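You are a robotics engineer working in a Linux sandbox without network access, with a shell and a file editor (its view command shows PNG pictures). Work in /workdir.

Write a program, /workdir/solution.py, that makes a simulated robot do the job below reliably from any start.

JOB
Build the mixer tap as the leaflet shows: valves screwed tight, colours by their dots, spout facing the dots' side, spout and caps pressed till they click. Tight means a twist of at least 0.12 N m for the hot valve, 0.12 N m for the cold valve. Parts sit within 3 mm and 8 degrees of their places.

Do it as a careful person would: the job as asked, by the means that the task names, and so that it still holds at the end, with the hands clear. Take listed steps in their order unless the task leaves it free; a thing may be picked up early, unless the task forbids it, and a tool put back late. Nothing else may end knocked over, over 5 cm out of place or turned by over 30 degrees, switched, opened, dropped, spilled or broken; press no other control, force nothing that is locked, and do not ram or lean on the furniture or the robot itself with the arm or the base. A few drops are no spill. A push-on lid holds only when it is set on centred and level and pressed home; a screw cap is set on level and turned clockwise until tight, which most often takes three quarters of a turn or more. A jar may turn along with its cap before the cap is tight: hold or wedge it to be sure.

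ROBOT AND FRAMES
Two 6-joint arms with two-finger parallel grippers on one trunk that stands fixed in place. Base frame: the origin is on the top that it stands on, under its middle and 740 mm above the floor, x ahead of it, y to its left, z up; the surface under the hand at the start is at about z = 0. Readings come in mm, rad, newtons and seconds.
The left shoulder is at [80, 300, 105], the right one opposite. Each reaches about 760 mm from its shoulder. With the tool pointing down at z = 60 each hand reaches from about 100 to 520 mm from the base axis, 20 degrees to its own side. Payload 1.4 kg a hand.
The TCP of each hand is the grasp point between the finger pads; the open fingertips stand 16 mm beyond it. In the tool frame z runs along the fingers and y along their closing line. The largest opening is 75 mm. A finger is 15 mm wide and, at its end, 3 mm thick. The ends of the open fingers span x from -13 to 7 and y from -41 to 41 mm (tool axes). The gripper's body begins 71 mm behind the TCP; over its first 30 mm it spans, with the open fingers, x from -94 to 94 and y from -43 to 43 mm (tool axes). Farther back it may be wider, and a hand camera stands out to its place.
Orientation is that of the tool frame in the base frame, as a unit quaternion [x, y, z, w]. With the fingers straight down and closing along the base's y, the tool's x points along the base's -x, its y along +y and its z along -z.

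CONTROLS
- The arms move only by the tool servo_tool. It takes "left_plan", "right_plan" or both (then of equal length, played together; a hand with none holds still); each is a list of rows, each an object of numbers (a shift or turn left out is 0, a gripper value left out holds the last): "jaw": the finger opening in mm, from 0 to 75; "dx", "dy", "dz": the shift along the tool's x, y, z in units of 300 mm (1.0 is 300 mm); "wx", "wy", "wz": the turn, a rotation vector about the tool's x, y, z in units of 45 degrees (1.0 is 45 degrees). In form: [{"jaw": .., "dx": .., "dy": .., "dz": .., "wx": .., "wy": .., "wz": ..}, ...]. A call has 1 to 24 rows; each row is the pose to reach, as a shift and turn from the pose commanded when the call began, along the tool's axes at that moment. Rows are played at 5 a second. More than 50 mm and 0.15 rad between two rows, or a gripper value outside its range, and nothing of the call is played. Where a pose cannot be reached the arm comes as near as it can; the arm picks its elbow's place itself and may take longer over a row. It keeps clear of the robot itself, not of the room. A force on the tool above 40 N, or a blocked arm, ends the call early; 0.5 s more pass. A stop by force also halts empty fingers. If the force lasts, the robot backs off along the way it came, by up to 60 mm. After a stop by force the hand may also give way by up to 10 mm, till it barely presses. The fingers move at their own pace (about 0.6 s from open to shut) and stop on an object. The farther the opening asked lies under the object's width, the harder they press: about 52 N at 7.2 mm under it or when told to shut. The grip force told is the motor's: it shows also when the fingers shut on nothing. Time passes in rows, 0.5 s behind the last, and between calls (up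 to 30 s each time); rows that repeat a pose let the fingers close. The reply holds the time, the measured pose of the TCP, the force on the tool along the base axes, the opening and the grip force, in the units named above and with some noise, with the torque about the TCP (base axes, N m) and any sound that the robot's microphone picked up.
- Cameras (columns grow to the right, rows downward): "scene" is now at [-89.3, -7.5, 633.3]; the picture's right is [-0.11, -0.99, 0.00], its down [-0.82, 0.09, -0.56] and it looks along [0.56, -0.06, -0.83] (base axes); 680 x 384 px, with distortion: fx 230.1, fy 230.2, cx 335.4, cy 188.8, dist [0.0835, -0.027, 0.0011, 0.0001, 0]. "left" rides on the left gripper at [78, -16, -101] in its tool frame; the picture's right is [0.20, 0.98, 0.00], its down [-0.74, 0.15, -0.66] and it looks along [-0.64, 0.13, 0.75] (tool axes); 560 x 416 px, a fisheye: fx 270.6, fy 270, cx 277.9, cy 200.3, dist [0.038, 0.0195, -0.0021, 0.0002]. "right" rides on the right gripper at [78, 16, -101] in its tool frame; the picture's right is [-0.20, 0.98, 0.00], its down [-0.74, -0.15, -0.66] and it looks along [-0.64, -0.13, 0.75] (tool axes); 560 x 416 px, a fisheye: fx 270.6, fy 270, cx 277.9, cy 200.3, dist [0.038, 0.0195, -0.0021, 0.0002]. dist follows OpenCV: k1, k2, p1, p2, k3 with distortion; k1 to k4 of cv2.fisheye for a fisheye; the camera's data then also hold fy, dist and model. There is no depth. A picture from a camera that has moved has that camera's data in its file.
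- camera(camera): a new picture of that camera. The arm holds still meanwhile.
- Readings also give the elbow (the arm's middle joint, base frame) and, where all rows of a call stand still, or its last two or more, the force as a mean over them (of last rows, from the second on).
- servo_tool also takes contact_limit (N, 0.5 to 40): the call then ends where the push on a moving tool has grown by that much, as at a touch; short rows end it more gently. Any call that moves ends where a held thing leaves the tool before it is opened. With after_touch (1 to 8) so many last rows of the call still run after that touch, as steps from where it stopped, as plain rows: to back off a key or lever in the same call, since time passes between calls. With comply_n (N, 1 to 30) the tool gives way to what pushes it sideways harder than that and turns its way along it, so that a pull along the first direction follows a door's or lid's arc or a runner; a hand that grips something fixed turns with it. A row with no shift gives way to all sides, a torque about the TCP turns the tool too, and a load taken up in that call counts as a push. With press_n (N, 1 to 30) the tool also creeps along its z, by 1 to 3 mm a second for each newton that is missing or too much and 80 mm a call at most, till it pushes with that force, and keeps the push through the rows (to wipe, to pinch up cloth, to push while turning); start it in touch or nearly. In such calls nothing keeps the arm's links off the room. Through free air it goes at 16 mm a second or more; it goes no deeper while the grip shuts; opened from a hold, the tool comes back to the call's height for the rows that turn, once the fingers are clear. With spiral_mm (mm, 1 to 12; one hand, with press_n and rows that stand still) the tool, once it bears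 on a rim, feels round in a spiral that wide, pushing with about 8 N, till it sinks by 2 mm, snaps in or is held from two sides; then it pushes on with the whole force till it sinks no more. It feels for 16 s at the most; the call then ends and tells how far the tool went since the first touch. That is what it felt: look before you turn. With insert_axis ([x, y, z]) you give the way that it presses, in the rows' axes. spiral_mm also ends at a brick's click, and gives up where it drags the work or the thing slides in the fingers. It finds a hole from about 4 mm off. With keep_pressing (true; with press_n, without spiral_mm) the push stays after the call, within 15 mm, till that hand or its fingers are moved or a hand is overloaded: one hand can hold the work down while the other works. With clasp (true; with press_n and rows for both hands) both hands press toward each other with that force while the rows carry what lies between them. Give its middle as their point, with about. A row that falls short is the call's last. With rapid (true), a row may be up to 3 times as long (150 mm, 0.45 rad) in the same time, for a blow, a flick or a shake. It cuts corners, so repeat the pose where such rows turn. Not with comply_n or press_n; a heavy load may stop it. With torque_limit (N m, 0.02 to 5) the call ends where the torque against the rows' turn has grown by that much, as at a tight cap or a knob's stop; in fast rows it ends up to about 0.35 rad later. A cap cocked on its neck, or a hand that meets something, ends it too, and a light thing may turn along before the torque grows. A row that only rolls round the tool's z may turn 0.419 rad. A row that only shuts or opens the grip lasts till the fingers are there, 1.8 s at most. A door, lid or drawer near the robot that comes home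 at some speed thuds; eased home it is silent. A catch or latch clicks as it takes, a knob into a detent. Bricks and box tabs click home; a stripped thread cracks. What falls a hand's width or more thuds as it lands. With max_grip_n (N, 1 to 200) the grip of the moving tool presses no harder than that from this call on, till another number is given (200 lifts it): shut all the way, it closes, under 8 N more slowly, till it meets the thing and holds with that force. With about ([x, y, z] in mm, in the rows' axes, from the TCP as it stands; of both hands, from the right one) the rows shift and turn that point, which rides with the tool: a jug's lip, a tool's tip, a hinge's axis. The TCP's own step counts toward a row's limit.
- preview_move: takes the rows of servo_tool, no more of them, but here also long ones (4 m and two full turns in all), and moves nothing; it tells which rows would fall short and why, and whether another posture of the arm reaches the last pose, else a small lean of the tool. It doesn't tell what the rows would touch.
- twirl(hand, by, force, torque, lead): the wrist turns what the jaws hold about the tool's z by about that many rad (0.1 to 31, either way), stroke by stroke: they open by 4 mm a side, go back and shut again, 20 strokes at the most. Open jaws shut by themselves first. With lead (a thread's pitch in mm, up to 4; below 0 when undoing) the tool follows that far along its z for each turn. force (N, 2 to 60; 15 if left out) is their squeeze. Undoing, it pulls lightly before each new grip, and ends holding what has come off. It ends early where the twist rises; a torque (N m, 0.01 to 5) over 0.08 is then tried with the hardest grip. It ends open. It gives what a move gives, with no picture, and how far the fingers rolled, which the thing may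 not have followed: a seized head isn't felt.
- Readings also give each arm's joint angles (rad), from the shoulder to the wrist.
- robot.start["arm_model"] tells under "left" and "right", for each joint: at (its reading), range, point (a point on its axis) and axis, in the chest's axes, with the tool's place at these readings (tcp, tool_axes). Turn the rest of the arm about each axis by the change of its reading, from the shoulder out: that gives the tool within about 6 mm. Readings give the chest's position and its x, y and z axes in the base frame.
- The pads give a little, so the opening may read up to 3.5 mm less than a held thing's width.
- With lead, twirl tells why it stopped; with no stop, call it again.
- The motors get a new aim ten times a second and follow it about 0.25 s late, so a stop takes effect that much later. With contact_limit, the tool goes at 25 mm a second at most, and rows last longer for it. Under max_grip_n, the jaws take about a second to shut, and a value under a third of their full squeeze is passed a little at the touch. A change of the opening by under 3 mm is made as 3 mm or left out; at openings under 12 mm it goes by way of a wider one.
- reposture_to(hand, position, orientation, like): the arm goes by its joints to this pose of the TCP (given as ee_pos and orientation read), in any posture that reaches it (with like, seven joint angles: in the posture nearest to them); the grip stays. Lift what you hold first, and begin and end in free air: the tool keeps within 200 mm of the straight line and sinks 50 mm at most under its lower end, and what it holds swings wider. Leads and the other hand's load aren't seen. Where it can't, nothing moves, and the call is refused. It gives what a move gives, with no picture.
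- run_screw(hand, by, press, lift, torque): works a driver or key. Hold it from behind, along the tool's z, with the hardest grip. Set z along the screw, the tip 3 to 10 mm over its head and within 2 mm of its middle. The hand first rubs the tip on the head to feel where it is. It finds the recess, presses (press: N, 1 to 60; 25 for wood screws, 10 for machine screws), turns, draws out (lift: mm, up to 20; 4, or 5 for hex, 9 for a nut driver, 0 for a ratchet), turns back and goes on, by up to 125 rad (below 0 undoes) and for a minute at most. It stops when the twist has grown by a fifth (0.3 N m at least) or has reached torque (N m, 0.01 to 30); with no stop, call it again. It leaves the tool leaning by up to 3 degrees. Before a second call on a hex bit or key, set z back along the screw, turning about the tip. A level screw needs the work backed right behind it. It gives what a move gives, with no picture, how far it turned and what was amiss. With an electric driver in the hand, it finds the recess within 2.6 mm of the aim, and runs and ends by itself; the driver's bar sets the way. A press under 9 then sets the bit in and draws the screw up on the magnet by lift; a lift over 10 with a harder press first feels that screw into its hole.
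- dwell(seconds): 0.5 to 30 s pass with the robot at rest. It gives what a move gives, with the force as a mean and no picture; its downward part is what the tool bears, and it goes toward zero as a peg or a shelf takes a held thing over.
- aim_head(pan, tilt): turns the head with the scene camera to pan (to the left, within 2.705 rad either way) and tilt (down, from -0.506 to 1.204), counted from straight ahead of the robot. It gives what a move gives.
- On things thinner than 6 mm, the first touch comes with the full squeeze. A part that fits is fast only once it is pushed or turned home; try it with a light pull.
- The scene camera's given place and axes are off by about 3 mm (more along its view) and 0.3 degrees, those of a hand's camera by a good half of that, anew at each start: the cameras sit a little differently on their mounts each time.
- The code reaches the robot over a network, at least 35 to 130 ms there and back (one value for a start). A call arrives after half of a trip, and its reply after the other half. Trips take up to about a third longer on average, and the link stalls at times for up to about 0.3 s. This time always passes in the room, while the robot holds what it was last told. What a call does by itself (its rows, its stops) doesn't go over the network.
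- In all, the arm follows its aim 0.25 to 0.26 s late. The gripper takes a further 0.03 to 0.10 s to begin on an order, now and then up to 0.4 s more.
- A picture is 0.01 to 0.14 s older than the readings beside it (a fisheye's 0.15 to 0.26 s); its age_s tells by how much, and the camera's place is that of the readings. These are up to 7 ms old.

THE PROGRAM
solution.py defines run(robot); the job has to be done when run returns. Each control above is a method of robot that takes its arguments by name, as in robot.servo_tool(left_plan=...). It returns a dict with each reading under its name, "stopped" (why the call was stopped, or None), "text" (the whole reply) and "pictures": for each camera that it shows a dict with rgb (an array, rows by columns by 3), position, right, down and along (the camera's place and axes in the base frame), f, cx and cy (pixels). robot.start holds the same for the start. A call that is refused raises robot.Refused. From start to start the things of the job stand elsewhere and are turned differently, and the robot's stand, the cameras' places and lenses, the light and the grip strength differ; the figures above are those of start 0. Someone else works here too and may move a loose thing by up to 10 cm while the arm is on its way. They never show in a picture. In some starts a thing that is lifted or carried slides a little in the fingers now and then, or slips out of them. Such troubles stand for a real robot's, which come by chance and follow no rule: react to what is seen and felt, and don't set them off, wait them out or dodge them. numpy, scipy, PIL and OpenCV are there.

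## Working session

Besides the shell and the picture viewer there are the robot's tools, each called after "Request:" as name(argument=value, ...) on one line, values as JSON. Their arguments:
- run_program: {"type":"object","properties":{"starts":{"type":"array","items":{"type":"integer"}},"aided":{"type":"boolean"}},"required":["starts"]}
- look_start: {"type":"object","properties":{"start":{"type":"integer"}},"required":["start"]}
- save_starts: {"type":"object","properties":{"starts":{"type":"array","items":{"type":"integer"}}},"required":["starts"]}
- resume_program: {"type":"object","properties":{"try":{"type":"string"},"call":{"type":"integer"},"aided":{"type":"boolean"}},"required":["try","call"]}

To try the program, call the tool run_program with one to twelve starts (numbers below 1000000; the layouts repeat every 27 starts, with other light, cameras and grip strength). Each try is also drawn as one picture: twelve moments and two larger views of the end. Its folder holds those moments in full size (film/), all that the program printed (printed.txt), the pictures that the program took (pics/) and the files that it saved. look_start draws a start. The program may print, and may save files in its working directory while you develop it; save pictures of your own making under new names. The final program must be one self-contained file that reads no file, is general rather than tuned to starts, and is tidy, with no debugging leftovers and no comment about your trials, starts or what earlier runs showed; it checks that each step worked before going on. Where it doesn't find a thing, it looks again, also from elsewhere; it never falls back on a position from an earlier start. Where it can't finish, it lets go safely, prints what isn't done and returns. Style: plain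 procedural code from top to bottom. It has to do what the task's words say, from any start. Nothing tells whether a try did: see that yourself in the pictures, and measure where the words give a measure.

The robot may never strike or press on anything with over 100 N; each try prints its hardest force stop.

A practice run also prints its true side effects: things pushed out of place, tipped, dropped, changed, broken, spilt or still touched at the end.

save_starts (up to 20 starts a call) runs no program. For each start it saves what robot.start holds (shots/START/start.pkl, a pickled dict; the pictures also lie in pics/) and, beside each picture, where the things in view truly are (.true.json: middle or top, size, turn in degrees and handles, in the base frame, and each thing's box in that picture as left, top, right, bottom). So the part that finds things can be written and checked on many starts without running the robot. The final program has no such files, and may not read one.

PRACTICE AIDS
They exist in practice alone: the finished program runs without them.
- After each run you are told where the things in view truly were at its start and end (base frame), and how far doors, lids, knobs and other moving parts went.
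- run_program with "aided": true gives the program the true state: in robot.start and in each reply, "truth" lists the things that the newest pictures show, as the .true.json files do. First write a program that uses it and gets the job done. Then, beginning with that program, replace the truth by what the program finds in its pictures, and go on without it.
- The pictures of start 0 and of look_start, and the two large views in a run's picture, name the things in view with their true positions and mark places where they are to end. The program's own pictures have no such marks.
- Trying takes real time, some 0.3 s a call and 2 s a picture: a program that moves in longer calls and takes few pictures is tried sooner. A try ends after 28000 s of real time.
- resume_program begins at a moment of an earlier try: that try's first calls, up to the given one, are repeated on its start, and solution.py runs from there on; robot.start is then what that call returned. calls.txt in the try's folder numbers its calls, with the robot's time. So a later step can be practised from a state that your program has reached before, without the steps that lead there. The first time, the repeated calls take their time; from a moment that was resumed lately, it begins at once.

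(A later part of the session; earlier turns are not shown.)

```bash
cd /workdir; cat src/d_move.py src/e_picture.py src/f_search.py
```

```text
# ------------------------------------------------------------------ moving

PARK = np.array([0.0, -0.2, 0.8, 0.0, np.pi / 2, 0.0])


def call(name, **arguments):
    try:
        reply = getattr(NOW["robot"], name)(**arguments)
    except NOW["robot"].Refused as refusal:
        reply = dict(stopped="refused", text=str(refusal))
    NOW.update(reply)
    NOW["clicked"] = NOW.get("clicked") or "snap" in reply["text"] or "click" in reply["text"]
    return reply


def send(hand, readings, jaw=None, fresh=False, **options):
    """Plays poses given as the motors would read them. True if no row was stopped or fell short.

    In free air a fresh start from the measured pose takes out the droop; in touch the command is followed on.
    The fingers move only once they are clear of where they began."""
    arm, start = ARM[hand], read_pose(hand)
    if fresh or arm["aim"] is None:
        arm["aim"] = start
    for first in range(0, len(readings), 24):
        rows = []
        for k, pose in enumerate(readings[first:first + 24], first):
            shift, R = chain(inverse(arm["aim"]), pose)
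            values = np.r_[shift / 300, turn_vector(R) / (np.pi / 4)]
            rows.append(dict(zip(("dx", "dy", "dz", "wx", "wy", "wz"), values.tolist())))
            if jaw is not None and (length(pose[0] - start[0]) > 70 or k > len(readings) - 4):
                rows[-1]["jaw"] = float(np.clip(jaw, 0, 75))
        reply = call("servo_tool", **{hand + "_plan": rows}, **options)
        if reply["stopped"] or "out of reach" in reply["text"] or "leant on" in reply["text"]:
            arm["aim"] = None
            return False
        arm["aim"] = pose
    return True


def as_read(hand, pose):
    return forward(hand, joints_for(hand, pose)[0])[0]


def between(a, b, step, hold):
    """Poses on the straight way from a to b, with b repeated."""
    vector = turn_vector(a[1].T @ b[1])
    count = int(max(length(b[0] - a[0]) / step, length(vector) / 0.1)) + 1
    shares = np.r_[np.arange(1, count + 1) / count, np.ones(hold)]
    return [(a[0] + t * (b[0] - a[0]), a[1] @ turn(t * vector)) for t in shares]


def slide(hand, pose, step=12.0, fresh=False):
    """Takes the real tool to a pose in a straight line."""
    start = read_pose(hand) if fresh or ARM[hand]["aim"] is None else ARM[hand]["aim"]
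    return send(hand, between(start, as_read(hand, pose), step, 2), fresh=fresh)


def nudge(hand, shift, step=4.0):
    """Shifts the commanded pose, whatever the tool bears on."""
    start = ARM[hand]["aim"] or read_pose(hand)
    return send(hand, between(start, shifted(start, shift), step, 1))


def bear_down(hand, force, shift):
    """Keeps up a downward push while the tool slowly makes this shift."""
    start = ARM[hand]["aim"] or read_pose(hand)
    rows = [shifted(start, share * shift) for share in np.arange(1, 9) / 8]
    return send(hand, rows, press_n=force, insert_axis=(read_pose(hand)[1].T @ -UP).tolist())


def settle(hand, pose, within=0.5):
    """Moves to a near pose in free air, and again while the soft joints leave the tool off it."""
    for _ in range(3):
        if not slide(hand, pose, fresh=True):
            return False
        if length(tool_pose(hand)[0] - pose[0]) < within:
            break
    return True


def follow(hand, corners, jaw=None):
    readings = []
    for a, b in zip(corners, corners[1:]):
        for count in range(1, 400):
            P, R = forward(hand, a + np.linspace(0, 1, count + 1)[:, None] * (b - a))[0]
            if length(np.diff(P, axis=0)).max() < 32 and length(turn_vector(R[:-1].transpose(0, 2, 1) @ R[1:])).max() < 0.11:
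                break
        readings += list(zip(P[1:], R[1:])) + [(P[-1], R[-1])]
    return send(hand, readings + readings[-1:], jaw, fresh=True)


def back_out(hand, load):
    """Shifts a hand that is in a tight place in the direction that gives it the most room."""
    tool, solids = tool_pose(hand), obstacles(hand)
    now = clearance(hand, joints(hand), opening(hand), solids, load, 0.02)[0]
    shifts = np.linspace(6, 48, 8)[:, None, None] * unit(RANDOM.normal(0.5 * UP, 1, (300, 3)))
    q, room = joints_for(hand, (tool[0] + shifts.reshape(-1, 3), np.tile(tool[1], (shifts.size // 3, 1, 1))))
    gaps = clearance(hand, q, opening(hand), solids, load, 0.02).reshape(8, -1, 2)
    good = (gaps > np.minimum(now - 1.5, 3)).all((0, 2)) & (room.reshape(8, -1) > 0.01).all(0) & (gaps[-1, :, 1] > now[1] + 3)
    if now.min() < 15 and good.any():
        slide(hand, shifted(tool, shifts[-1, np.where(good, gaps[-1].min(1), -99).argmax()]), step=8, fresh=True)


def travel(hand, goal, jaw=None):
    """Takes the arm to these joint readings by a way that is clear of everything. False if it didn't get there."""
    arm = ARM[hand]
    held = arm["held"]
    load = held and load_balls(held["kind"], held["in_hand"])
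    margin, slack = (20, 0.02) if arm["calibrated"] else (35, 0.08)
    for share in (1.8, 1, 0.9, 0.5):
        path = plan_path(hand, joints(hand), goal, max(jaw or 0, opening(hand)), obstacles(hand), load, margin * share, slack)
        if not path and share == 1:
            back_out(hand, load)
        if path and follow(hand, path, jaw):
            return True
        if path and "out of reach" not in NOW["text"]:
            return False
        if path:
            gaps = [length((joint_line(a, b) - joints(hand)) * LEVERS).min() for a, b in zip(path, path[1:])]
            follow(hand, [joints(hand), path[np.argmin(gaps)]])
    arm["barred"].append(goal)
    return False


def reach(hand, pose, jaw=None):
    q, room = joints_for(hand, pose)
    if room <= 0:
        ARM[hand]["barred"].append(q)
    return room > 0 and travel(hand, q, jaw)


def set_jaw(hand, jaw, force=200):
    call("servo_tool", **{hand + "_plan": [{"jaw": float(np.clip(jaw, 0, 75))}] * 3}, max_grip_n=force)
    return opening(hand)


def is_parked(hand):
    return length((joints(hand) - PARK) * LEVERS) < 40


def park(hand):
    return is_parked(hand) or travel(hand, PARK)


def raise_arm(hand):
    """Stands the arm upright over its foot. It keeps within the room it takes up at the start, so this needs no map."""
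    start = joints(hand)
    lifted = np.r_[start[0], PARK[1:3], start[3:]]
    follow(hand, [start, lifted, np.r_[start[0], PARK[1:]], PARK])


# ------------------------------------------------------------------ pictures

MIDDLE = np.array([330.0, 0.0, 0.0])


def project(picture, P):
    """Pixels of points given in the base frame."""
    x, y, z = np.moveaxis((P - picture["eye"]) @ picture["axes"], -1, 0)
    k = picture["dist"]
    if picture["model"] == "fisheye":
        r = np.hypot(x, y) + 1e-9
        angle = np.arctan2(r, z)
        a2 = np.minimum(angle, 1.5) ** 2
        scale = angle * (1 + a2 * (k[0] + a2 * (k[1] + a2 * (k[2] + a2 * k[3])))) / r
        u, v = x * scale, y * scale
    else:
        x, y = x / np.maximum(z, 1), y / np.maximum(z, 1)
        r2 = np.minimum(x * x + y * y, 3.5)
        scale = 1 + r2 * (k[0] + r2 * (k[1] + r2 * k[4]))
        u = x * scale + 2 * k[2] * x * y + k[3] * (r2 + 2 * x * x)
        v = y * scale + k[2] * (r2 + 2 * y * y) + 2 * k[3] * x * y
    return np.stack([picture["cx"] + picture["f"] * u, picture["cy"] + picture["fy"] * v], -1)


def sample(image, uv, how=cv2.INTER_LINEAR):
    """The image's values at these pixels; zero outside it."""
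    flat = np.clip(uv, -50, 2000).reshape(-1, 2).astype(np.float32)
    values = cv2.remap(image, np.resize(flat, (len(flat) // 1024 + 1, 1024, 2)), None, how)
    return values.reshape((-1,) + image.shape[2:])[:len(flat)].reshape(uv.shape[:-1] + image.shape[2:])


def usable(picture, uv):
    return sample(picture["open"], uv, cv2.INTER_NEAREST) > 0


def hidden(eye, P, solids, start=2.5):
    """Which points have a solid between them and the eye."""
    span = length(eye - P)
    rays, hit = unit(eye - P), np.zeros(len(P), bool)
    for shape in solids:
        size = length(shape[1] + shape[3] * FLAT)
        t = ((shape[0] - P) * rays).sum(-1)
        k = np.nonzero(~hit & (length(P + t[:, None] * rays - shape[0]) < size) & (t > -size))[0]
        t = np.maximum(t[k] - size, start)
        for _ in range(14):
            if not len(k):
                break
            gap = solid_distance(shape, P[k] + t[:, None] * rays[k])
            hit[k[(gap < 0.05) & (t < span[k])]] = True
            going = (gap >= 0.05) & (gap < 3 * size)
            k, t = k[going], (t + 1.1 * gap + 0.3)[going]
    return hit


def cover_up(picture, balls):
    """Takes the hull of these balls out of the picture's usable area."""
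    spokes = unit(np.array([(x, y, z) for x in (-1, 0, 1) for y in (-1, 0, 1) for z in (-1, 0, 1)]))
    P = (balls[:, None, :3] + balls[:, None, 3:] * spokes).reshape(-1, 3)
    P = P[unit(P - picture["eye"]) @ picture["axes"][:, 2] > 0.2]
    if len(P) > 2:
        cv2.fillConvexPoly(picture["open"], cv2.convexHull(np.round(project(picture, P)).astype(np.int32)), 0)


def cover_tool(picture, hand, tool, margin, body):
    """Takes a hand's fingers, and so many balls of its body, out of the picture's usable area."""
    balls, count = tool_balls(hand, opening(hand)) + [0, 0, 0, margin], len(FINGER)
    balls[:, :3] = tool[0] + balls[:, :3] @ tool[1].T
    for group in (balls[:count], balls[count:2 * count], balls[2 * count:2 * count + body]):
        cover_up(picture, group)


def place_camera(picture):
    """Sets a hand camera's place from the newest calibration."""
    if picture["camera"] in SIDE:
        picture["eye"], picture["axes"] = true_camera(picture["camera"], picture["q"])


def ramp(values, low, high):
    return np.clip((values - low) / (high - low), 0, 1)


def stuff_maps(picture, level, warm, red):
    """How much each pixel looks like each material, from 0 to 1. Brightness counts against the table nearby."""
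    small, spread = level[::4, ::4], picture["f"] * 12 / max(picture["eye"][2], 150)
    grey = (np.abs(cv2.blur(warm, (5, 5))) < 0.03)[::4, ::4] & (picture["open"][::4, ::4] > 0)
    shade = np.ones_like(small)
    for low, high in ((0.5, 1.8), (0.7, 1.35), (0.8, 1.2)):
        weight = (grey & (small > low * shade) & (small < high * shade)).astype(np.float32)
        shade = (cv2.GaussianBlur(weight * small, (0, 0), spread) + 0.004 * shade) / (cv2.GaussianBlur(weight, (0, 0), spread) + 0.004)
    bright = level / cv2.resize(shade, level.shape[::-1])
    light, dark, plain = ramp(bright, 1.12, 1.35), ramp(bright, 0.5, 0.3), ramp(np.abs(warm), 0.13, 0.08)
    ruddy = ramp(red - 0.55 * warm, 0.02, 0.1) * ramp(red, 0.12, 0.25)
    return dict(table=ramp(np.abs(warm), 0.07, 0.035) * (1 - light) * (1 - dark), metal=np.maximum(light, 0.6 * dark) * plain,
                dark=dark, paper=ramp(bright, 1.2, 1.5) * plain, wood=ramp(warm, 0.06, 0.11) * ramp(warm, 0.3, 0.22), red=ruddy,
                brass=ramp(warm, 0.12, 0.24) * (1 - ruddy), blue=ramp(warm, -0.04, -0.13))


def table_colour(picture, rgb):
    """The colour of the bare table: the largest cool and evenly tinted share of what lies in its plane."""
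    P = np.stack(np.meshgrid(np.arange(-50, 800, 11.0), np.arange(-700, 700, 11.0), 0), -1).reshape(-1, 3)
    P = P[usable(picture, project(picture, P)) & (length(P - (WORLD["board"] or (MIDDLE,))[0]) < 450)]
    P = P[~hidden(picture["eye"], P, table_solids())]
    colours = sample(cv2.blur(rgb, (5, 5)), project(picture, P)) if len(P) > 30 else rgb[picture["open"] > 0]
    colours = colours[colours.sum(1) >= np.percentile(colours.sum(1), 15)] + 1
    tint = (colours[:, 0] - colours[:, 2]) / colours.sum(1)
    cool = np.percentile(tint, 25)
    for _ in range(3):
        bare = np.abs(tint - cool) <= max(0.018, np.abs(tint - cool).min())
        cool = np.median(tint[bare])
    return np.median(colours[bare], 0)


def develop(camera, data):
    """A picture with the table's colour turned to (1, 1, 1), and the robot masked out or listed as solids in the way."""
    given = np.array(data["position"], float), turn(turn_vector(np.array([data["right"], data["down"], data["along"]]).T))
    picture = dict(data, camera=camera, eye=given[0], axes=given[1], solids=[])
    rgb = data["rgb"].astype(np.float32)
    picture["open"] = np.zeros(rgb.shape[:2], np.uint8)
    picture["open"][2:-2, 2:-2] = 1
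    if camera in SIDE:
        rows, columns = np.indices(rgb.shape[:2])
        picture["open"][np.hypot(columns - data["cx"], rows - data["cy"]) > 292] = 0
        picture["q"] = joints(camera)
        if ARM[camera]["held"]:
            picture["solids"] = moved(hand_solids(camera), tool_pose(camera))
        else:
            cover_tool(picture, camera, chain(given, inverse(ARM[camera]["mount"])), 1.5, 21)
        place_camera(picture)
    for hand in set(SIDE) - {camera}:
        if camera in SIDE and not is_parked(hand):
            picture["solids"] += arm_solids(hand, joints(hand))
            continue
        tool, arm = arm_balls(hand, joints(hand))
        links = np.c_[np.vstack([arm_foot(hand) + 30 * UP, arm]), np.r_[45, ARM_RADII]]
        for i in range(len(links) - 1):
            cover_up(picture, links[i:i + 2])
        cover_tool(picture, hand, tool, 10, 99)
    image = cv2.GaussianBlur(rgb / table_colour(picture, rgb), (0, 0), 0.7)
    total = image.sum(2) + 0.35
    warm, red = (image[..., 0] - image[..., 2]) / total, (image[..., 0] - image[..., 1]) / total
    picture.update(image=image, warm=warm, red=red)
    picture["stuff"] = stuff_maps(picture, image.mean(2), warm, red)
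    return picture


def photograph(camera):
    return develop(camera, call("camera", camera=camera)["pictures"][camera])


def note_mounts(start):
    for hand in SIDE:
        data = start["pictures"][hand]
        axes = turn(turn_vector(np.array([data["right"], data["down"], data["along"]]).T))
        ARM[hand]["mount"] = np.array([77.7, -16.1 * SIDE[hand], -101.0]), read_pose(hand)[1].T @ axes


# ------------------------------------------------------------------ coarse search by material

def patch(xs, ys, z):
    return np.stack(np.meshgrid(xs, ys, float(z)), -1).reshape(-1, 3)


def circle(radius, z, count, first=0.0):
    a = first + np.linspace(0, 2 * np.pi, count, endpoint=False)
    return np.c_[radius * np.cos(a), radius * np.sin(a), np.full(count, float(z))]


def frame(half_x, half_y, count):
    return np.vstack([patch(np.linspace(-half_x, half_x, count), [-half_y, half_y], 0),
                      patch([-half_x, half_x], [-half_y / 2, half_y / 2], 0)])


def on_leaflet(xs, heights):
    return np.vstack([patch(xs, [-96.5 + 0.505 * z], z) for z in heights])


# Groups of (material, weight, points) about a thing's middle. A lying valve points its stem along x.
PATTERNS = {
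    "board": [("wood", 0.4, np.vstack([patch([-128, -105, -45, -15, 15, 45, 105, 128], [-46], 15),
                                       patch(np.linspace(-128, 128, 6), [47], 15), patch([-126, 126], [-20, 20], 15)])),
              ("table", 0.3, frame(146, 66, 7)), ("red", 0.15, circle(3, 15, 3) + [-75, -41, 0]),
              ("blue", 0.15, circle(3, 15, 3) + [75, -41, 0])],
    "leaflet": [("paper", 0.5, on_leaflet(np.linspace(-202, 202, 11), [6])), ("paper", 0.15, on_leaflet([-204, 204], [50, 110, 170])),
                ("table", 0.25, patch(np.linspace(-200, 200, 9), [-104], 0)), ("table", 0.1, on_leaflet([-219, 219], [6, 30]))],
    "block": [("wood", 0.65, np.vstack([patch([-68, -40, -13, 13, 40, 68], [-23, 23], 26), patch([-66, 0, 66], [0], 26)])),
              ("table", 0.35, frame(89, 44, 5))],
    "stand": [("wood", 0.3, patch([-28, 0, 28], [-24, 24], 26)), ("wood", 0.2, patch([-14, 14], [-55, -75, -101], 7)),
              ("wood", 0.1, np.array([[0, -90, 26], [0, -90, 50]])), ("table", -0.15, SPOUT_LINE[1:-1:2].round() + 7 * UP),
              ("table", 0.25, np.vstack([patch([-49, 49], [-15, 15], 0), patch([-32, 32], [-65, -100], 0), patch([0], [44, -120], 0)]))],
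    "cover": [("dark", 0.45, circle(3.5, 26, 5)), ("dark", -0.25, circle(11, 24, 8)), ("table", -0.15, circle(11, 24, 8)),
              ("table", 0.15, circle(29, 10, 12))],
    "handle": [("metal", 0.6, np.vstack([circle(r, 10, 4) for r in (8, 15, 21, 25)])),
               ("table", 0.3, np.vstack([circle(r, 10, 4, np.pi / 4) for r in (23, 29)])), ("table", 0.1, circle(38, 10, 8))],
}
for side, colour in (("hot", "red"), ("cold", "blue")):
    PATTERNS[side + " cap"] = [(colour, 0.65, circle(4, 10, 5)), ("table", 0.35, circle(19, 6, 8))]
    PATTERNS[side + " valve"] = [
        ("brass", 0.35, np.vstack([patch([-26, -20], [-5, 0, 5], 14), patch([-13, -6], [-8, 0, 8], 13)])),
        (colour, 0.25, patch([4, 8], [-2, 2], 11)), (colour, 0.05, patch([-31], [-3, 3], 16)), ("brass", 0.1, patch([17, 24, 31], [0], 8)),
        ("brass", -0.25, np.vstack([patch([-27, -8], [-19, 19], 12), patch([8, 24], [-13, 13], 9), patch([-45], [0], 12)]))]
PATTERNS["lying cover"] = [("metal", 0.7, np.vstack([circle(5, 22, 5), circle(11, 20, 8)])), ("metal", -0.3, circle(30, 18, 12))]
PATTERNS["open cover"] = [("paper", 0.6, circle(16.2, 26, 16)), ("paper", -0.4, circle(22.5, 26, 16))]
for name, way in (("left spout", -1), ("right spout", 1)):
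    PATTERNS[name] = [(material, weight, chain(on_side("spout", 0, 0, way), (points, np.eye(3)))[0] * FLAT + 14 * UP) for material, weight, points in (
        ("paper", 0.5, np.vstack([SPOUT_ARC[::2], [(0, 0, z) for z in range(25, 100, 14)], SPOUT_LINE[-1] + 8 * UP])),
        ("brass", 0.25, np.array([(0, y, z) for y in (-5, 5) for z in (4, 13)])),
        ("paper", -0.25, np.array([(0, y, z) for y in (22, -22, -68, -112) for z in (50, 80, 110)] + [(0, -45, 130), (0, -45, 174)])))]
SEARCH_TURNS = {"board": (360, 4), "handle": (90, 10), "hot valve": (360, 10), "cold valve": (360, 10),
                "left spout": (360, 6), "right spout": (360, 6)}


def cover_solids(picture, solids, grown=3.0):
    """The picture without the areas where these solids show."""
    picture = dict(picture, open=picture["open"].copy())
    for centre, half, R, radius in solids:
        corners = np.vstack([patch([-half[0], half[0]], [-half[1], half[1]], z) for z in (-half[2], half[2])])
        P = centre + (corners[:, None] + circle(radius, 0, 8)).reshape(-1, 3) @ R.T
        cover_up(picture, np.c_[P, np.full(len(P), grown)])
    return picture


def evidence(pictures, P, material):
    """From 1 where the points show this material to -1 where they don't; about 0 where no picture sees them."""
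    total, seen = 0, 0
    for picture in pictures:
        uv = project(picture, P)
        known = usable(picture, uv)
        total, seen = total + known * (2 * sample(picture["stuff"][material], uv) - 1), seen + known
    return np.where(seen > 0, total / np.maximum(seen, 1), 0 if material == "table" else -0.3).astype(np.float32)


def on_table(P, margin):
    if WORLD["edges"] is None:
        return np.ones(P.shape[:-1], bool)
    xy = ((P - WORLD["board"][0]) @ WORLD["board"][1])[..., :2]
    return ((xy > WORLD["edges"][0] + margin) & (xy < WORLD["edges"][1] - margin)).all(-1)


def table_edge(pictures, outward):
    """How far from the board the table's colour ends in one of the board's directions."""
    origin, axes = WORLD["board"]
    distances = np.arange(150, 900, 6.0)
    P = origin + (distances[:, None, None] * outward + np.arange(-330, 450, 10.0)[:, None] * np.abs(outward[[1, 0, 2]])) @ axes.T
    votes = 0
    for picture in pictures:
        uv = project(picture, P)
        bare = sample(cv2.blur(picture["warm"], (5, 5)), uv) < 0.022
        votes = votes + (usable(picture, uv) * np.where(bare, 1, -1)).sum(1)
    return distances[np.argmax(np.cumsum(votes + 0.01))] + 3


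def locate(pictures, name, centre, extent, step, yaws=None, count=1):
    """The best places of a pattern within a square of the table, as pairs of score and pose."""
    pattern = PATTERNS[name]
    yaws = np.radians(np.arange(0, *SEARCH_TURNS.get(name, (1, 1)))) if yaws is None else yaws
    inner = int(extent / step)
    pad = int(max(length(points[:, :2]).max() for _, _, points in pattern) / step) + 2
    ticks = np.arange(-inner - pad, inner + pad + 1) * step
    grid = np.stack(np.meshgrid(centre[0] + ticks, centre[1] + ticks, 0, indexing="ij"), -1)[:, :, 0]
    layers = {(material, z) for material, _, points in pattern for z in points[:, 2]}
    maps = {(material, z): evidence(pictures, grid + z * UP, material) for material, z in layers}
    size = 2 * inner + 1
    best, best_yaw = np.full((size, size), -9, np.float32), np.zeros((size, size))
    for yaw in yaws:
        score = np.zeros((size, size), np.float32)
        for material, weight, points in pattern:
            cells = np.round((points @ rot(2, yaw).T)[:, :2] / step).astype(int) + pad
            score += weight / len(points) * sum(maps[material, z][i:i + size, j:j + size] for (i, j), z in zip(cells, points[:, 2]))
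        best_yaw[score > best] = yaw
        best = np.maximum(best, score)
    best, found = cv2.GaussianBlur(best, (0, 0), 0.7), []
    best[~on_table(grid[pad:-pad, pad:-pad], 10)] = -9
    for _ in range(count):
        i, j = np.unravel_index(best.argmax(), best.shape)
        found.append((float(best[i, j]), (grid[i + pad, j + pad], rot(2, best_yaw[i, j]))))
        cv2.circle(best, (int(j), int(i)), int(20 / step), -9, -1)
    return found
```

```bash
cd /workdir; cat src/h_survey.py src/i_calibrate.py src/j_find.py
```

```text
# ------------------------------------------------------------------ survey of the table

PLATES = [solid(arm_foot(hand), [38, 103, 3]) for hand in SIDE]


def find_fixture(pictures, name, turns, least, extent=340):
    """Looks for a fixture at these turns from the board and within extent of it, and notes it if it shows well enough."""
    yaws = turns + (yaw_of(WORLD["board"][1]) if WORLD["board"] else 0)
    rough = locate(pictures, name, WORLD["board"][0] if WORLD["board"] else MIDDLE, extent, 5, yaws)[0][1]
    score, pose = locate(pictures, name, rough[0], 14, 2, yaw_of(rough[1]) + np.radians(np.arange(-4, 5)))[0]
    if score > least:
        WORLD["fixtures"][name] = pose
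    return score > least


def without(pictures, *names):
    solids = [s for name in names if name in WORLD["fixtures"] for s in moved(SOLIDS[name], WORLD["fixtures"][name])]
    return [cover_solids(picture, solids) for picture in pictures]


def find_station(pictures):
    """Finds the board, the leaflet, the table's edges and the spout's stand. Beyond the table may be walls."""
    pictures, WORLD["board"] = [cover_solids(picture, POST + PLATES) for picture in pictures], None
    if not find_fixture(pictures, "board", np.radians(np.arange(0, 360, 4)), 0.35, 600):
        return False
    board = WORLD["board"] = WORLD["board_guess"] = WORLD["fixtures"]["board"]
    pictures = without(pictures, "board")
    find_fixture(pictures, "leaflet", np.radians(np.arange(-24, 25, 3)), 0.25, 500)
    WORLD["edges"] = [sign * np.array([table_edge(without(pictures, "leaflet"), sign * way) for way in np.eye(3)[:2]])
                      for sign in (-1, 1)]
    (left, front), (right, back) = WORLD["edges"]
    for name, x, y, turned in (("wall", 0, back, 0), ("wall 2", left - 45, 0, 1), ("wall 3", right + 45, 0, -1)):
        WORLD["fixtures"][name] = chain(board, (np.array([x, y, 0]), rot(2, turned * np.pi / 2)))
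    cells = WORLD["cells"] = board[0] + patch(np.arange(left + 40, right - 30, 50), np.arange(front + 40, back - 30, 50), 0) @ board[1].T
    WORLD["spots"] = cells[(length(cells - board[0]) < 480) & on_table(cells, 85)]
    find_fixture(pictures, "stand", YAWS[::6], 0.3)
    find_fixture(without(pictures, "stand"), "block", YAWS[:7:6], 0.45)
    return "stand" in WORLD["fixtures"] and "leaflet" in WORLD["fixtures"]


def survey_station():
    """Looks over the table with the head, and again from other angles if something stays unfound."""
    pictures = []
    for pans, tilt in (((-0.65, 0.0, 0.65), 1.0), ((-1.0, -0.3, 0.3, 1.0), 0.8), ((-0.5, 0.5), 1.2)):
        for pan in pans:
            call("aim_head", pan=pan, tilt=tilt)
            pictures.append(photograph("scene"))
        if find_station(pictures):
            break
    return "stand" in WORLD["fixtures"]


# ------------------------------------------------------------------ hand camera views and calibration

FIX_SPREAD = np.r_[np.radians([0.7, 0.7, 1.0, 3.5, 3.5, 3.5]), [4.0] * 3, [1.5, 1.5, 2.5], np.radians([0.2] * 3)]


def view_options(hand, target, near, far, *without, openness=3):
    """Joint readings from which the hand's camera sees a point past the fingers, each with a score."""
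    count = 12000
    axes = turn(RANDOM.normal(0, 0.55, (count, 3)) * FLAT) @ tool_axes(RANDOM.uniform(-np.pi, np.pi, count), 0)
    sight = RANDOM.uniform([-0.52, -0.45, 1], [-0.22, 0.45, 1], (count, 3))
    distance = RANDOM.uniform(near, far, count)
    eye = target - distance[:, None] * (axes @ unit(sight)[..., None])[..., 0]
    q, room = joints_for(hand, (eye - axes @ ARM[hand]["mount"][0], axes))
    score = 2 * unit(eye - target)[:, 2] - distance / 200 - np.abs(sight[:, 1]) - 5
    for barred in ARM[hand]["barred"]:
        room[length((q - barred) * LEVERS) < 45] = 0
    good = np.nonzero((room > 0.04) & (eye[:, 2] > 0.3 * distance))[0][:600]
    if len(good):
        margin, slack = (14, 0.02) if ARM[hand]["calibrated"] else (35, 0.08)
        gaps = clearance(hand, q[good], 75, obstacles(hand), slack=slack)
        score[good] += np.minimum(gaps[:, 1], 40) / 25
        good = good[(gaps > [margin + WORLD["clutter"], margin]).all(1)]
    blocking = obstacles(hand, *without) + POST + arm_mount(hand)[:1]
    spots = target + np.vstack([circle(10, 0, 6), np.zeros(3)])
    shown = np.mean([~hidden(eye[good], np.tile(spot, (len(good), 1)), blocking, 6) for spot in spots], 0)
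    return q[good], score[good] + openness * shown


def solve_calibration():
    """Fits the board's place and both arms' errors to all the views of the board so far."""
    views, guess = WORLD["board_views"], WORLD["board_guess"]

    def unpack(x):
        fixes = {}
        for hand, values in zip(SIDE, (x[3:18], x[18:])):
            fixes[hand] = fix = values * FIX_SPREAD
            fix[6:9] -= forward(hand, HOME + fix[:6])[0][0] - forward(hand, HOME)[0][0]
        return (guess[0] + 5 * x[:3] * FLAT, rot(2, 0.02 * x[2]) @ guess[1]), fixes

    groups = {hand: [np.array(values) for values in zip(*[view[1:] for view in views if view[0] == hand])] for hand in SIDE}

    def misfit(x):
        board, fixes = unpack(x)
        terms = [x]
        for hand, group in groups.items():
            if group:
                q, p, R, whiten = group
                seen = chain(true_camera(hand, q, fixes[hand]), (p, R))
                error = (whiten @ np.c_[seen[0] - board[0], turn_vector(seen[1] @ board[1].T)][..., None])[..., 0]
                size = (error ** 2).sum(1, keepdims=True) / 12 + 1e-9
                terms.append((error * np.sqrt(np.log1p(size) / size)).ravel())
        return np.concatenate(terms)

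    WORLD["solution"] = least_squares(misfit, WORLD.get("solution", np.zeros(33)), max_nfev=25).x
    board, fixes = unpack(WORLD["solution"])
    WORLD["board"] = WORLD["fixtures"]["board"] = board
    for hand in SIDE:
        ARM[hand]["fix"] = fixes[hand]


def note_board(picture, fit):
    """Adds a fit of the board to the calibration."""
    hand = picture["camera"]
    noise = doubt(fit["pose"], true_pose(hand, picture["q"])[0], 0.6, 0.2)
    cov = noise + np.linalg.inv(fit["info"] + np.diag([1e-3] * 3 + [30] * 3))
    seen = chain(inverse((picture["eye"], picture["axes"])), fit["pose"])
    WORLD["board_views"].append((hand, picture["q"], *seen, np.linalg.cholesky(np.linalg.inv(cov)).T))
    solve_calibration()
    place_camera(picture)


def measure_board(picture, rough, share=0.58, support=40):
    """The board as one picture shows it, or None. Before an arm is calibrated it may be far from where it is expected."""
    board, others = WORLD["board"], table_solids(WORLD["board"]) + held_solids()
    if rough:
        starts = [pose for _, pose in locate([picture], "board", board[0], 90, 3, yaw_of(board[1]) + np.radians(np.arange(-12, 13, 2)))]
        fits = [seek_outline(picture, "board", None, pose, doubt(pose, board[0], 12, 4), others, 10) for pose in starts]
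        fits.append(seek_outline(picture, "board", None, board, doubt(board, picture["eye"], 10, 3.5), others, 40))
    else:
        fits = [seek_outline(picture, "board", None, board, doubt(board, picture["eye"], 3, 1), others, 8, 2)]
    fit = max(fits, key=lambda fit: fit["support"])
    return fit if fit["share"] > share and fit["support"] > (90 if rough else support) else None


def calibrate(hand, wanted=8):
    """Looks at the board from postures that differ widely. Returns the pictures, with their cameras corrected."""
    target = WORLD["board"][0] + 70 * UP
    pictures, visited, good = [], [], 0
    for _ in range(2 * wanted):
        q, score = view_options(hand, target, 200 if good else 280, 380)
        if len(q) < 5:
            q, score = view_options(hand, target, 250, 620)
        if not len(q):
            break
        if visited:
            score = score + 4 * length((q[:, None] - np.array(visited)) * [1, 0.7, 0.7, 1, 1.3, 0.6]).min(1)
        visited.append(q[score.argmax()])
        if not travel(hand, visited[-1], 75):
            continue
        pictures.append(photograph(hand))
        fit = measure_board(pictures[-1], good < 4)
        if fit:
            note_board(pictures[-1], fit)
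            good += 1
        if good >= wanted:
            break
    ARM[hand]["calibrated"] = good >= 4
    return pictures


# ------------------------------------------------------------------ finding the loose parts

CLOSE = 310.0
VALVE_SECTION = np.array([(1, 8.75), (10, 8.75), (20, 12.5), (34, 10.7), (46, 6.5), (52, 3), (58, 3), (64, 3), (69, 3)])


def loose_parts(kind=None, side=None):
    return [part for part in WORLD["parts"] if part["pose"] and not part["seated"]
            and kind in (None, part["kind"]) and (side is None or part["side"] in (None, side))]


def low_parts():
    return [part for part in loose_parts() if not part.get("in_stand")]


def is_known(part):
    return any(part is other for other in WORLD["parts"])


def forget(part):
    WORLD["parts"] = [other for other in WORLD["parts"] if other is not part]


def lying_valve(place):
    """A valve at rest with its middle over a place: on the table, or leaning on a fixture under one end."""
    along, radius = VALVE_SECTION.T
    P = place[0] + (along - 35)[:, None] * place[1][:, 0] + 3 * UP
    low = [shape for shape in table_solids(*WORLD["parts"]) if shape[0][2] < 14]
    z = radius + np.max([(solid_distance(shape, P) < 0) * 2 * shape[0][2] for shape in low], 0)
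    lines = [np.polyfit(along[[i, j]], z[[i, j]], 1) for i in range(3) for j in range(3, len(z))]
    line = max(lines, key=lambda line: np.polyval(line, 26))
    axes = place[1] @ rot(1, np.arccos(np.clip(line[0], -0.7, 0.7)))
    return place[0] + np.polyval(line, 35) * UP - 35 * axes[:, 2], axes


def valve_side(picture, pose):
    """Hot or cold by the colour of a valve's collar; None if neither shows."""
    P = pose[0] + np.vstack([circle(4.8, z, 8) for z in (38, 42, 46)]) @ pose[1].T
    red, blue = (evidence([picture], P, colour).mean() for colour in ("red", "blue"))
    return None if max(red, blue) < -0.55 else "hot" if red > blue else "cold"


def in_view(picture, P, far):
    """Which points the picture shows from no farther than this and not at a flat angle."""
    way = picture["eye"] - P
    seen = usable(picture, project(picture, P)) & (length(way) < far) & (unit(way)[:, 2] > 0.25)
    seen[seen] = ~hidden(picture["eye"], P[seen], table_solids(*low_parts()) + POST + arm_mount(picture["camera"])[:1] + picture["solids"])
    return seen


def well_shown(picture, kind, pose, far):
    P = load_balls(kind, pose)[:, :3]
    return usable(picture, project(picture, P)).mean() > 0.7 and in_view(picture, P, far).mean() > 0.4


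def lowest_point(kind, pose):
    balls = load_balls(kind, pose)
    return min(balls[:, :3] - balls[:, 3:] * UP, key=lambda point: point[2])


def leaning_spouts(eye, flat):
    """Poses of a spout, nearer, farther or propped up, that look from the eye much like this flat one."""
    riser = flat[0] + 50 * flat[1][:, 2]
    poses = [shifted(flat, share * (riser - eye)) for share in (-0.02, 0.025, 0.05)]
    for roll in np.radians([-45, -22, 0, 22, 45]):
        for pitch in np.radians([-20, 0, 20]):
            axes = flat[1] @ rot(1, pitch) @ rot(2, roll)
            pose = riser - 50 * axes[:, 2], axes
            poses.append(shifted(pose, -(eye - riser) / (eye - riser)[2] * lowest_point("spout", pose)[2]))
    return poses


def fallen_guesses(bare, centre, kind):
    """The ways in which a cover, a cap or the spout may have come to rest after a fall."""
    found = []
    if kind == "spout":
        foot, axes = shifted(WORLD["fixtures"]["stand"], HOLE_FLOOR * UP)
        found += [(kind, None, (foot, rot(2, angle) @ axes)) for angle in np.radians(np.arange(-40, 41, 10))]
        for name, way in (("left spout", -1), ("right spout", 1)):
            score, place = locate([bare], name, centre, 300, 3)[0]
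            if score > 0.1:
                found += [(kind, None, pose) for pose in leaning_spouts(bare["eye"], on_side(kind, place[0], yaw_of(place[1]), way))]
    for name in {"cover": ["lying cover", "open cover"], "cap": ["hot cap", "cold cap"]}.get(kind, []):
        side = name.split()[0] if kind == "cap" else None
        for score, (spot, _) in locate([bare], name, centre, 330, 2, count=4):
            poses = [with_middle(kind, spot + MIDDLES[kind], rot(1, np.pi))]
            poses += [on_side(kind, spot, yaw, 1) for yaw in YAWS[::2]] * (name != "open cover")
            found += [(kind, side, pose) for pose in poses] * (score > 0.05)
    return found


def resting_doubt(kind, pose, across, high, tilt):
    """Covariance of the pose of a part at rest. A fallen one may be turned or propped up more than was guessed."""
    if kind == "spout" and not is_upright(pose):
        tilt = 10 if middle(kind, pose)[2] > 16 else tilt
        return doubt(pose, middle(kind, pose), [across + 3, across + 3, high + 3], [tilt, tilt, 5])
    return doubt(pose, middle(kind, pose), [across, across, high], [tilt, tilt, 5 if kind == "valve" or is_upright(pose) else 12])


def guesses(picture):
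    """Kinds, sides and poses of what may be parts in a picture."""
    solids = table_solids(*low_parts(), *(WORLD["fixtures"][name] for name in WORLD["fixtures"] if "wall" in name))
    bare = cover_solids(picture, solids + held_solids() + PLATES + POST[:2], 1.0)
    centre = (picture["eye"] + 130 * picture["axes"][:, 2]) * FLAT
    found = []
    if "block" in WORLD["fixtures"]:
        found += [("valve", None, chain(WORLD["fixtures"]["block"], (np.array([x, 0, HOLE_FLOOR]), np.eye(3)))) for x in BLOCK_HOLES]
    for name in ("hot valve", "cold valve", "handle", "cover", "hot cap", "cold cap"):
        side, kind = name.split() if " " in name else (None, name)
        for score, place in locate([bare], name, centre, 330, 2.5, count=3 if side else 5):
            if score > 0.25 and kind == "valve":
                place = locate([bare], name, place[0], 6, 1, yaw_of(place[1]) + np.radians(np.arange(-12, 13, 2)))[0][1]
                found += [(kind, side, lying_valve((place[0], rot(2, aside) @ place[1]))) for aside in (-0.1, 0, 0.1)]
            elif score > 0.25:
                found.append((kind, side, place))
    for kind in WORLD["fallen"] - {part["kind"] for part in WORLD["parts"] if part["kind"] == "spout" and not (part["pose"] and not part["seated"])}:
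        found += fallen_guesses(bare, centre, kind)
    return [guess for guess in found if well_shown(picture, guess[0], guess[2], 450)]


def looks_like_cover(picture, pose):
    """Whether an upright cover's top shows as a dark hole in a lighter rim, or a fallen one shows whole and gleaming."""
    if not is_upright(pose):
        centre = middle("cover", pose)
        face = sample(picture["image"], project(picture, centre + np.vstack([circle(r, 0, 12) for r in (3, 6, 9, 12)]))).mean(1)
        dull, bright = np.percentile(face, [15, 85])
        whole = usable(picture, project(picture, centre + circle(19, 0, 12))).all()
        return whole and (pose[1][2, 2] < -0.7 or bright > max(1.3 * dull, 0.7))
    hole, rim = (sample(picture["image"], project(picture, pose[0] + circle(r, z, 12) @ pose[1].T)).mean(1) for r, z in ((3.5, 26), (9.5, 25)))
    return np.percentile(rim, 10) > 0.25 + 1.5 * np.percentile(hole, 70)


def recognise(picture):
    """The loose parts whose outlines a picture from a hand shows."""
    others, fits, found = table_solids(*low_parts()) + held_solids(), [], []
    for kind, side, pose in guesses(picture):
        fallen = kind == "spout" or kind != "valve" and not is_upright(pose)
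        fit = seek_outline(picture, kind, side, pose, resting_doubt(kind, pose, 4, 1, 1), others, 12 if fallen else 6, 2)
        if kind == "valve":
            side = valve_side(picture, fit["pose"])
        if (fit["share"] > max(LEAST_SHARE[kind], 0.45 * fallen) and fit["support"] > (70 if kind == "spout" else 22)
                and (kind != "valve" or side) and (kind != "cover" or looks_like_cover(picture, fit["pose"]))):
            rank = fit["merit"] + {"spout": 200 - 0.5 * min(middle(kind, pose)[2], 30), "valve": 30, "cover": 20}.get(kind, 0)
            fits.append((rank - 5 * fallen, kind, side, fit["pose"]))
    for _, kind, side, pose in sorted(fits, key=lambda row: -row[0]):
        centre = middle(kind, pose)
        if all(solid_distance(shape, centre) > 6 and not kind == part["kind"] == "spout"
               for part in found for shape in moved(SOLIDS[part["kind"]], part["pose"])):
            found.append(dict(kind=kind, side=side, pose=pose, seated=False, range=length(centre - picture["eye"])))
    return found


def nearest_turn(kind, pose, like):
    """Of the poses in which a part looks the same, the one turned most like another."""
    axes = pose[1] @ rot(2, SYMMETRY[kind])
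    return pose[0], axes[np.argmax((axes * like[1]).sum((1, 2)))]


def note_parts(picture):
    """Brings what is known of the loose parts up to date."""
    shown = []
    for new in recognise(picture):
        centre = middle(new["kind"], new["pose"])
        same = [part for part in loose_parts(new["kind"], new["side"])
                if part["kind"] == "spout" or length(middle(part["kind"], part["pose"]) - centre) < 25]
        if not same:
            WORLD["parts"].append(new)
        elif new["range"] < max(same[0]["range"], 230):
            same[0].update(new, pose=nearest_turn(new["kind"], new["pose"], same[0]["pose"]))
        shown.append(same[0] if same else new)
    for part in low_parts():
        P = part["pose"][0] + MIDDLES[part["kind"]][2] * part["pose"][1][:, 2] + circle(5, 0, 6)
        if not any(part is other for other in shown) and in_view(picture, P, 400).all() and evidence([picture], P, "table").mean() > 0.6:
            forget(part)
    corners = (WORLD["unseen"][:, None] + circle(30, 8, 4)).reshape(-1, 3)
    WORLD["unseen"] = WORLD["unseen"][~in_view(picture, corners, 360).reshape(-1, 4).all(1)]


def note_fixtures(picture):
    """Looks for the valve block till it has been measured once, and measures it and the spout's stand better."""
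    fixtures, doubts = WORLD["fixtures"], WORLD["doubts"]
    if "block" not in doubts:
        find_fixture(without([picture], "board", "stand", "leaflet"), "block", YAWS[:7:6], 0.6)
    for name, pose in [(name, fixtures[name]) for name in ("block", "stand") if name in fixtures]:
        cov = doubts.get(name, doubt(pose, pose[0], [7, 7, 0.01], [0.01, 0.01, 1.5]))
        if length(pose[0] - picture["eye"]) < 520 and in_view(picture, pose[0] + circle(26, 30, 8), 520).mean() > 0.5:
            blur = doubt(pose, picture["eye"], 1.5, 0.4)
            better = refine(picture, name, None, pose, cov, blur, table_solids(pose) + held_solids(), 16)
            if better:
                fixtures[name], doubts[name] = better["pose"], better["cov"]
    for part in loose_parts("spout"):
        if part.get("in_stand"):
            part["pose"] = shifted(fixtures["stand"], HOLE_FLOOR * UP)


def take_note(picture):
    note_fixtures(picture)
    note_parts(picture)
    return picture


def look_at(target, near, far, *without):
    """A picture of a point from whichever free hand gets a view of it, or None."""
    for hand in sorted(SIDE, key=lambda hand: length(target - arm_foot(hand))):
        if ARM[hand]["calibrated"] and not ARM[hand]["held"] and park(OTHER[hand]):
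            q, score = view_options(hand, target, near, far, *without)
            if any(travel(hand, q[k], 75) for k in np.argsort(-score)[:2]):
                return take_note(photograph(hand))
    return None


def inspect(part):
    """Looks at a part from close by, and forgets it if it isn't there."""
    target = middle(part["kind"], part["pose"])
    for near, far in ((150, 240), (200, CLOSE - 10)):
        part["range"] = 999
        look_at(target, near, far, part)
        if part["range"] < CLOSE or not is_known(part):
            return
    forget(part)


def search_again(centre):
    """Counts the whole table as unseen, to be searched outward from a point."""
    cells = WORLD["cells"]
    free = np.min([solid_distance(shape, cells + 10 * UP) for shape in table_solids(*WORLD["parts"]) + POST], 0) > 0
    near = np.min([length(cells - arm_foot(hand)) for hand in SIDE], 0) < 800
    WORLD["unseen"] = cells[free & near][np.argsort(length(cells[free & near] - centre))]
    WORLD["search_centre"] = centre


def count_as_fallen(part, point):
    """Has a part searched for outward from a point, and from now on in all the ways in which it may lie."""
    forget(part)
    WORLD["fallen"].add(part["kind"])
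    search_again(point * FLAT)


def find_parts(kind, side, count):
    """Loose parts of a kind, each seen from close by. Searches the table till there are that many."""
    while True:
        sure = [part for part in loose_parts(kind, side) if part["range"] < CLOSE]
        unsure = [part for part in loose_parts(kind, side) if part["range"] >= CLOSE]
        if len(sure) >= count or not (unsure or len(WORLD["unseen"])):
            return sure
        if unsure:
            inspect(min(unsure, key=lambda part: part["range"]))
        else:
            cell, WORLD["unseen"] = WORLD["unseen"][0], WORLD["unseen"][1:]
            if not look_at(cell, 240, 330):
                WORLD["unseen"] = WORLD["unseen"][length(WORLD["unseen"] - cell) > 75]


def survey_parts():
    """Calibrates both arms on the board, then finds every part. False if neither arm could be calibrated."""
    WORLD["parts"].append(dict(kind="spout", side=None, pose=shifted(WORLD["fixtures"]["stand"], HOLE_FLOOR * UP),
                               seated=False, in_stand=True, range=0))
    pictures = []
    for hand in SIDE:
        park(OTHER[hand])
        pictures += calibrate(hand)
    pictures = [picture for picture in pictures if ARM[picture["camera"]]["calibrated"]]
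    search_again(WORLD["board"][0])
    for note in (place_camera, note_fixtures, note_parts):
        for picture in pictures:
            note(picture)
    if pictures:
        for kind, side in dict.fromkeys((kind, side if kind in ("valve", "cap") else None) for kind, side in STEPS):
            find_parts(kind, side, 2 if kind in ("cover", "handle") else 1)
    WORLD["clutter"] = 26.0
    return bool(pictures)
```

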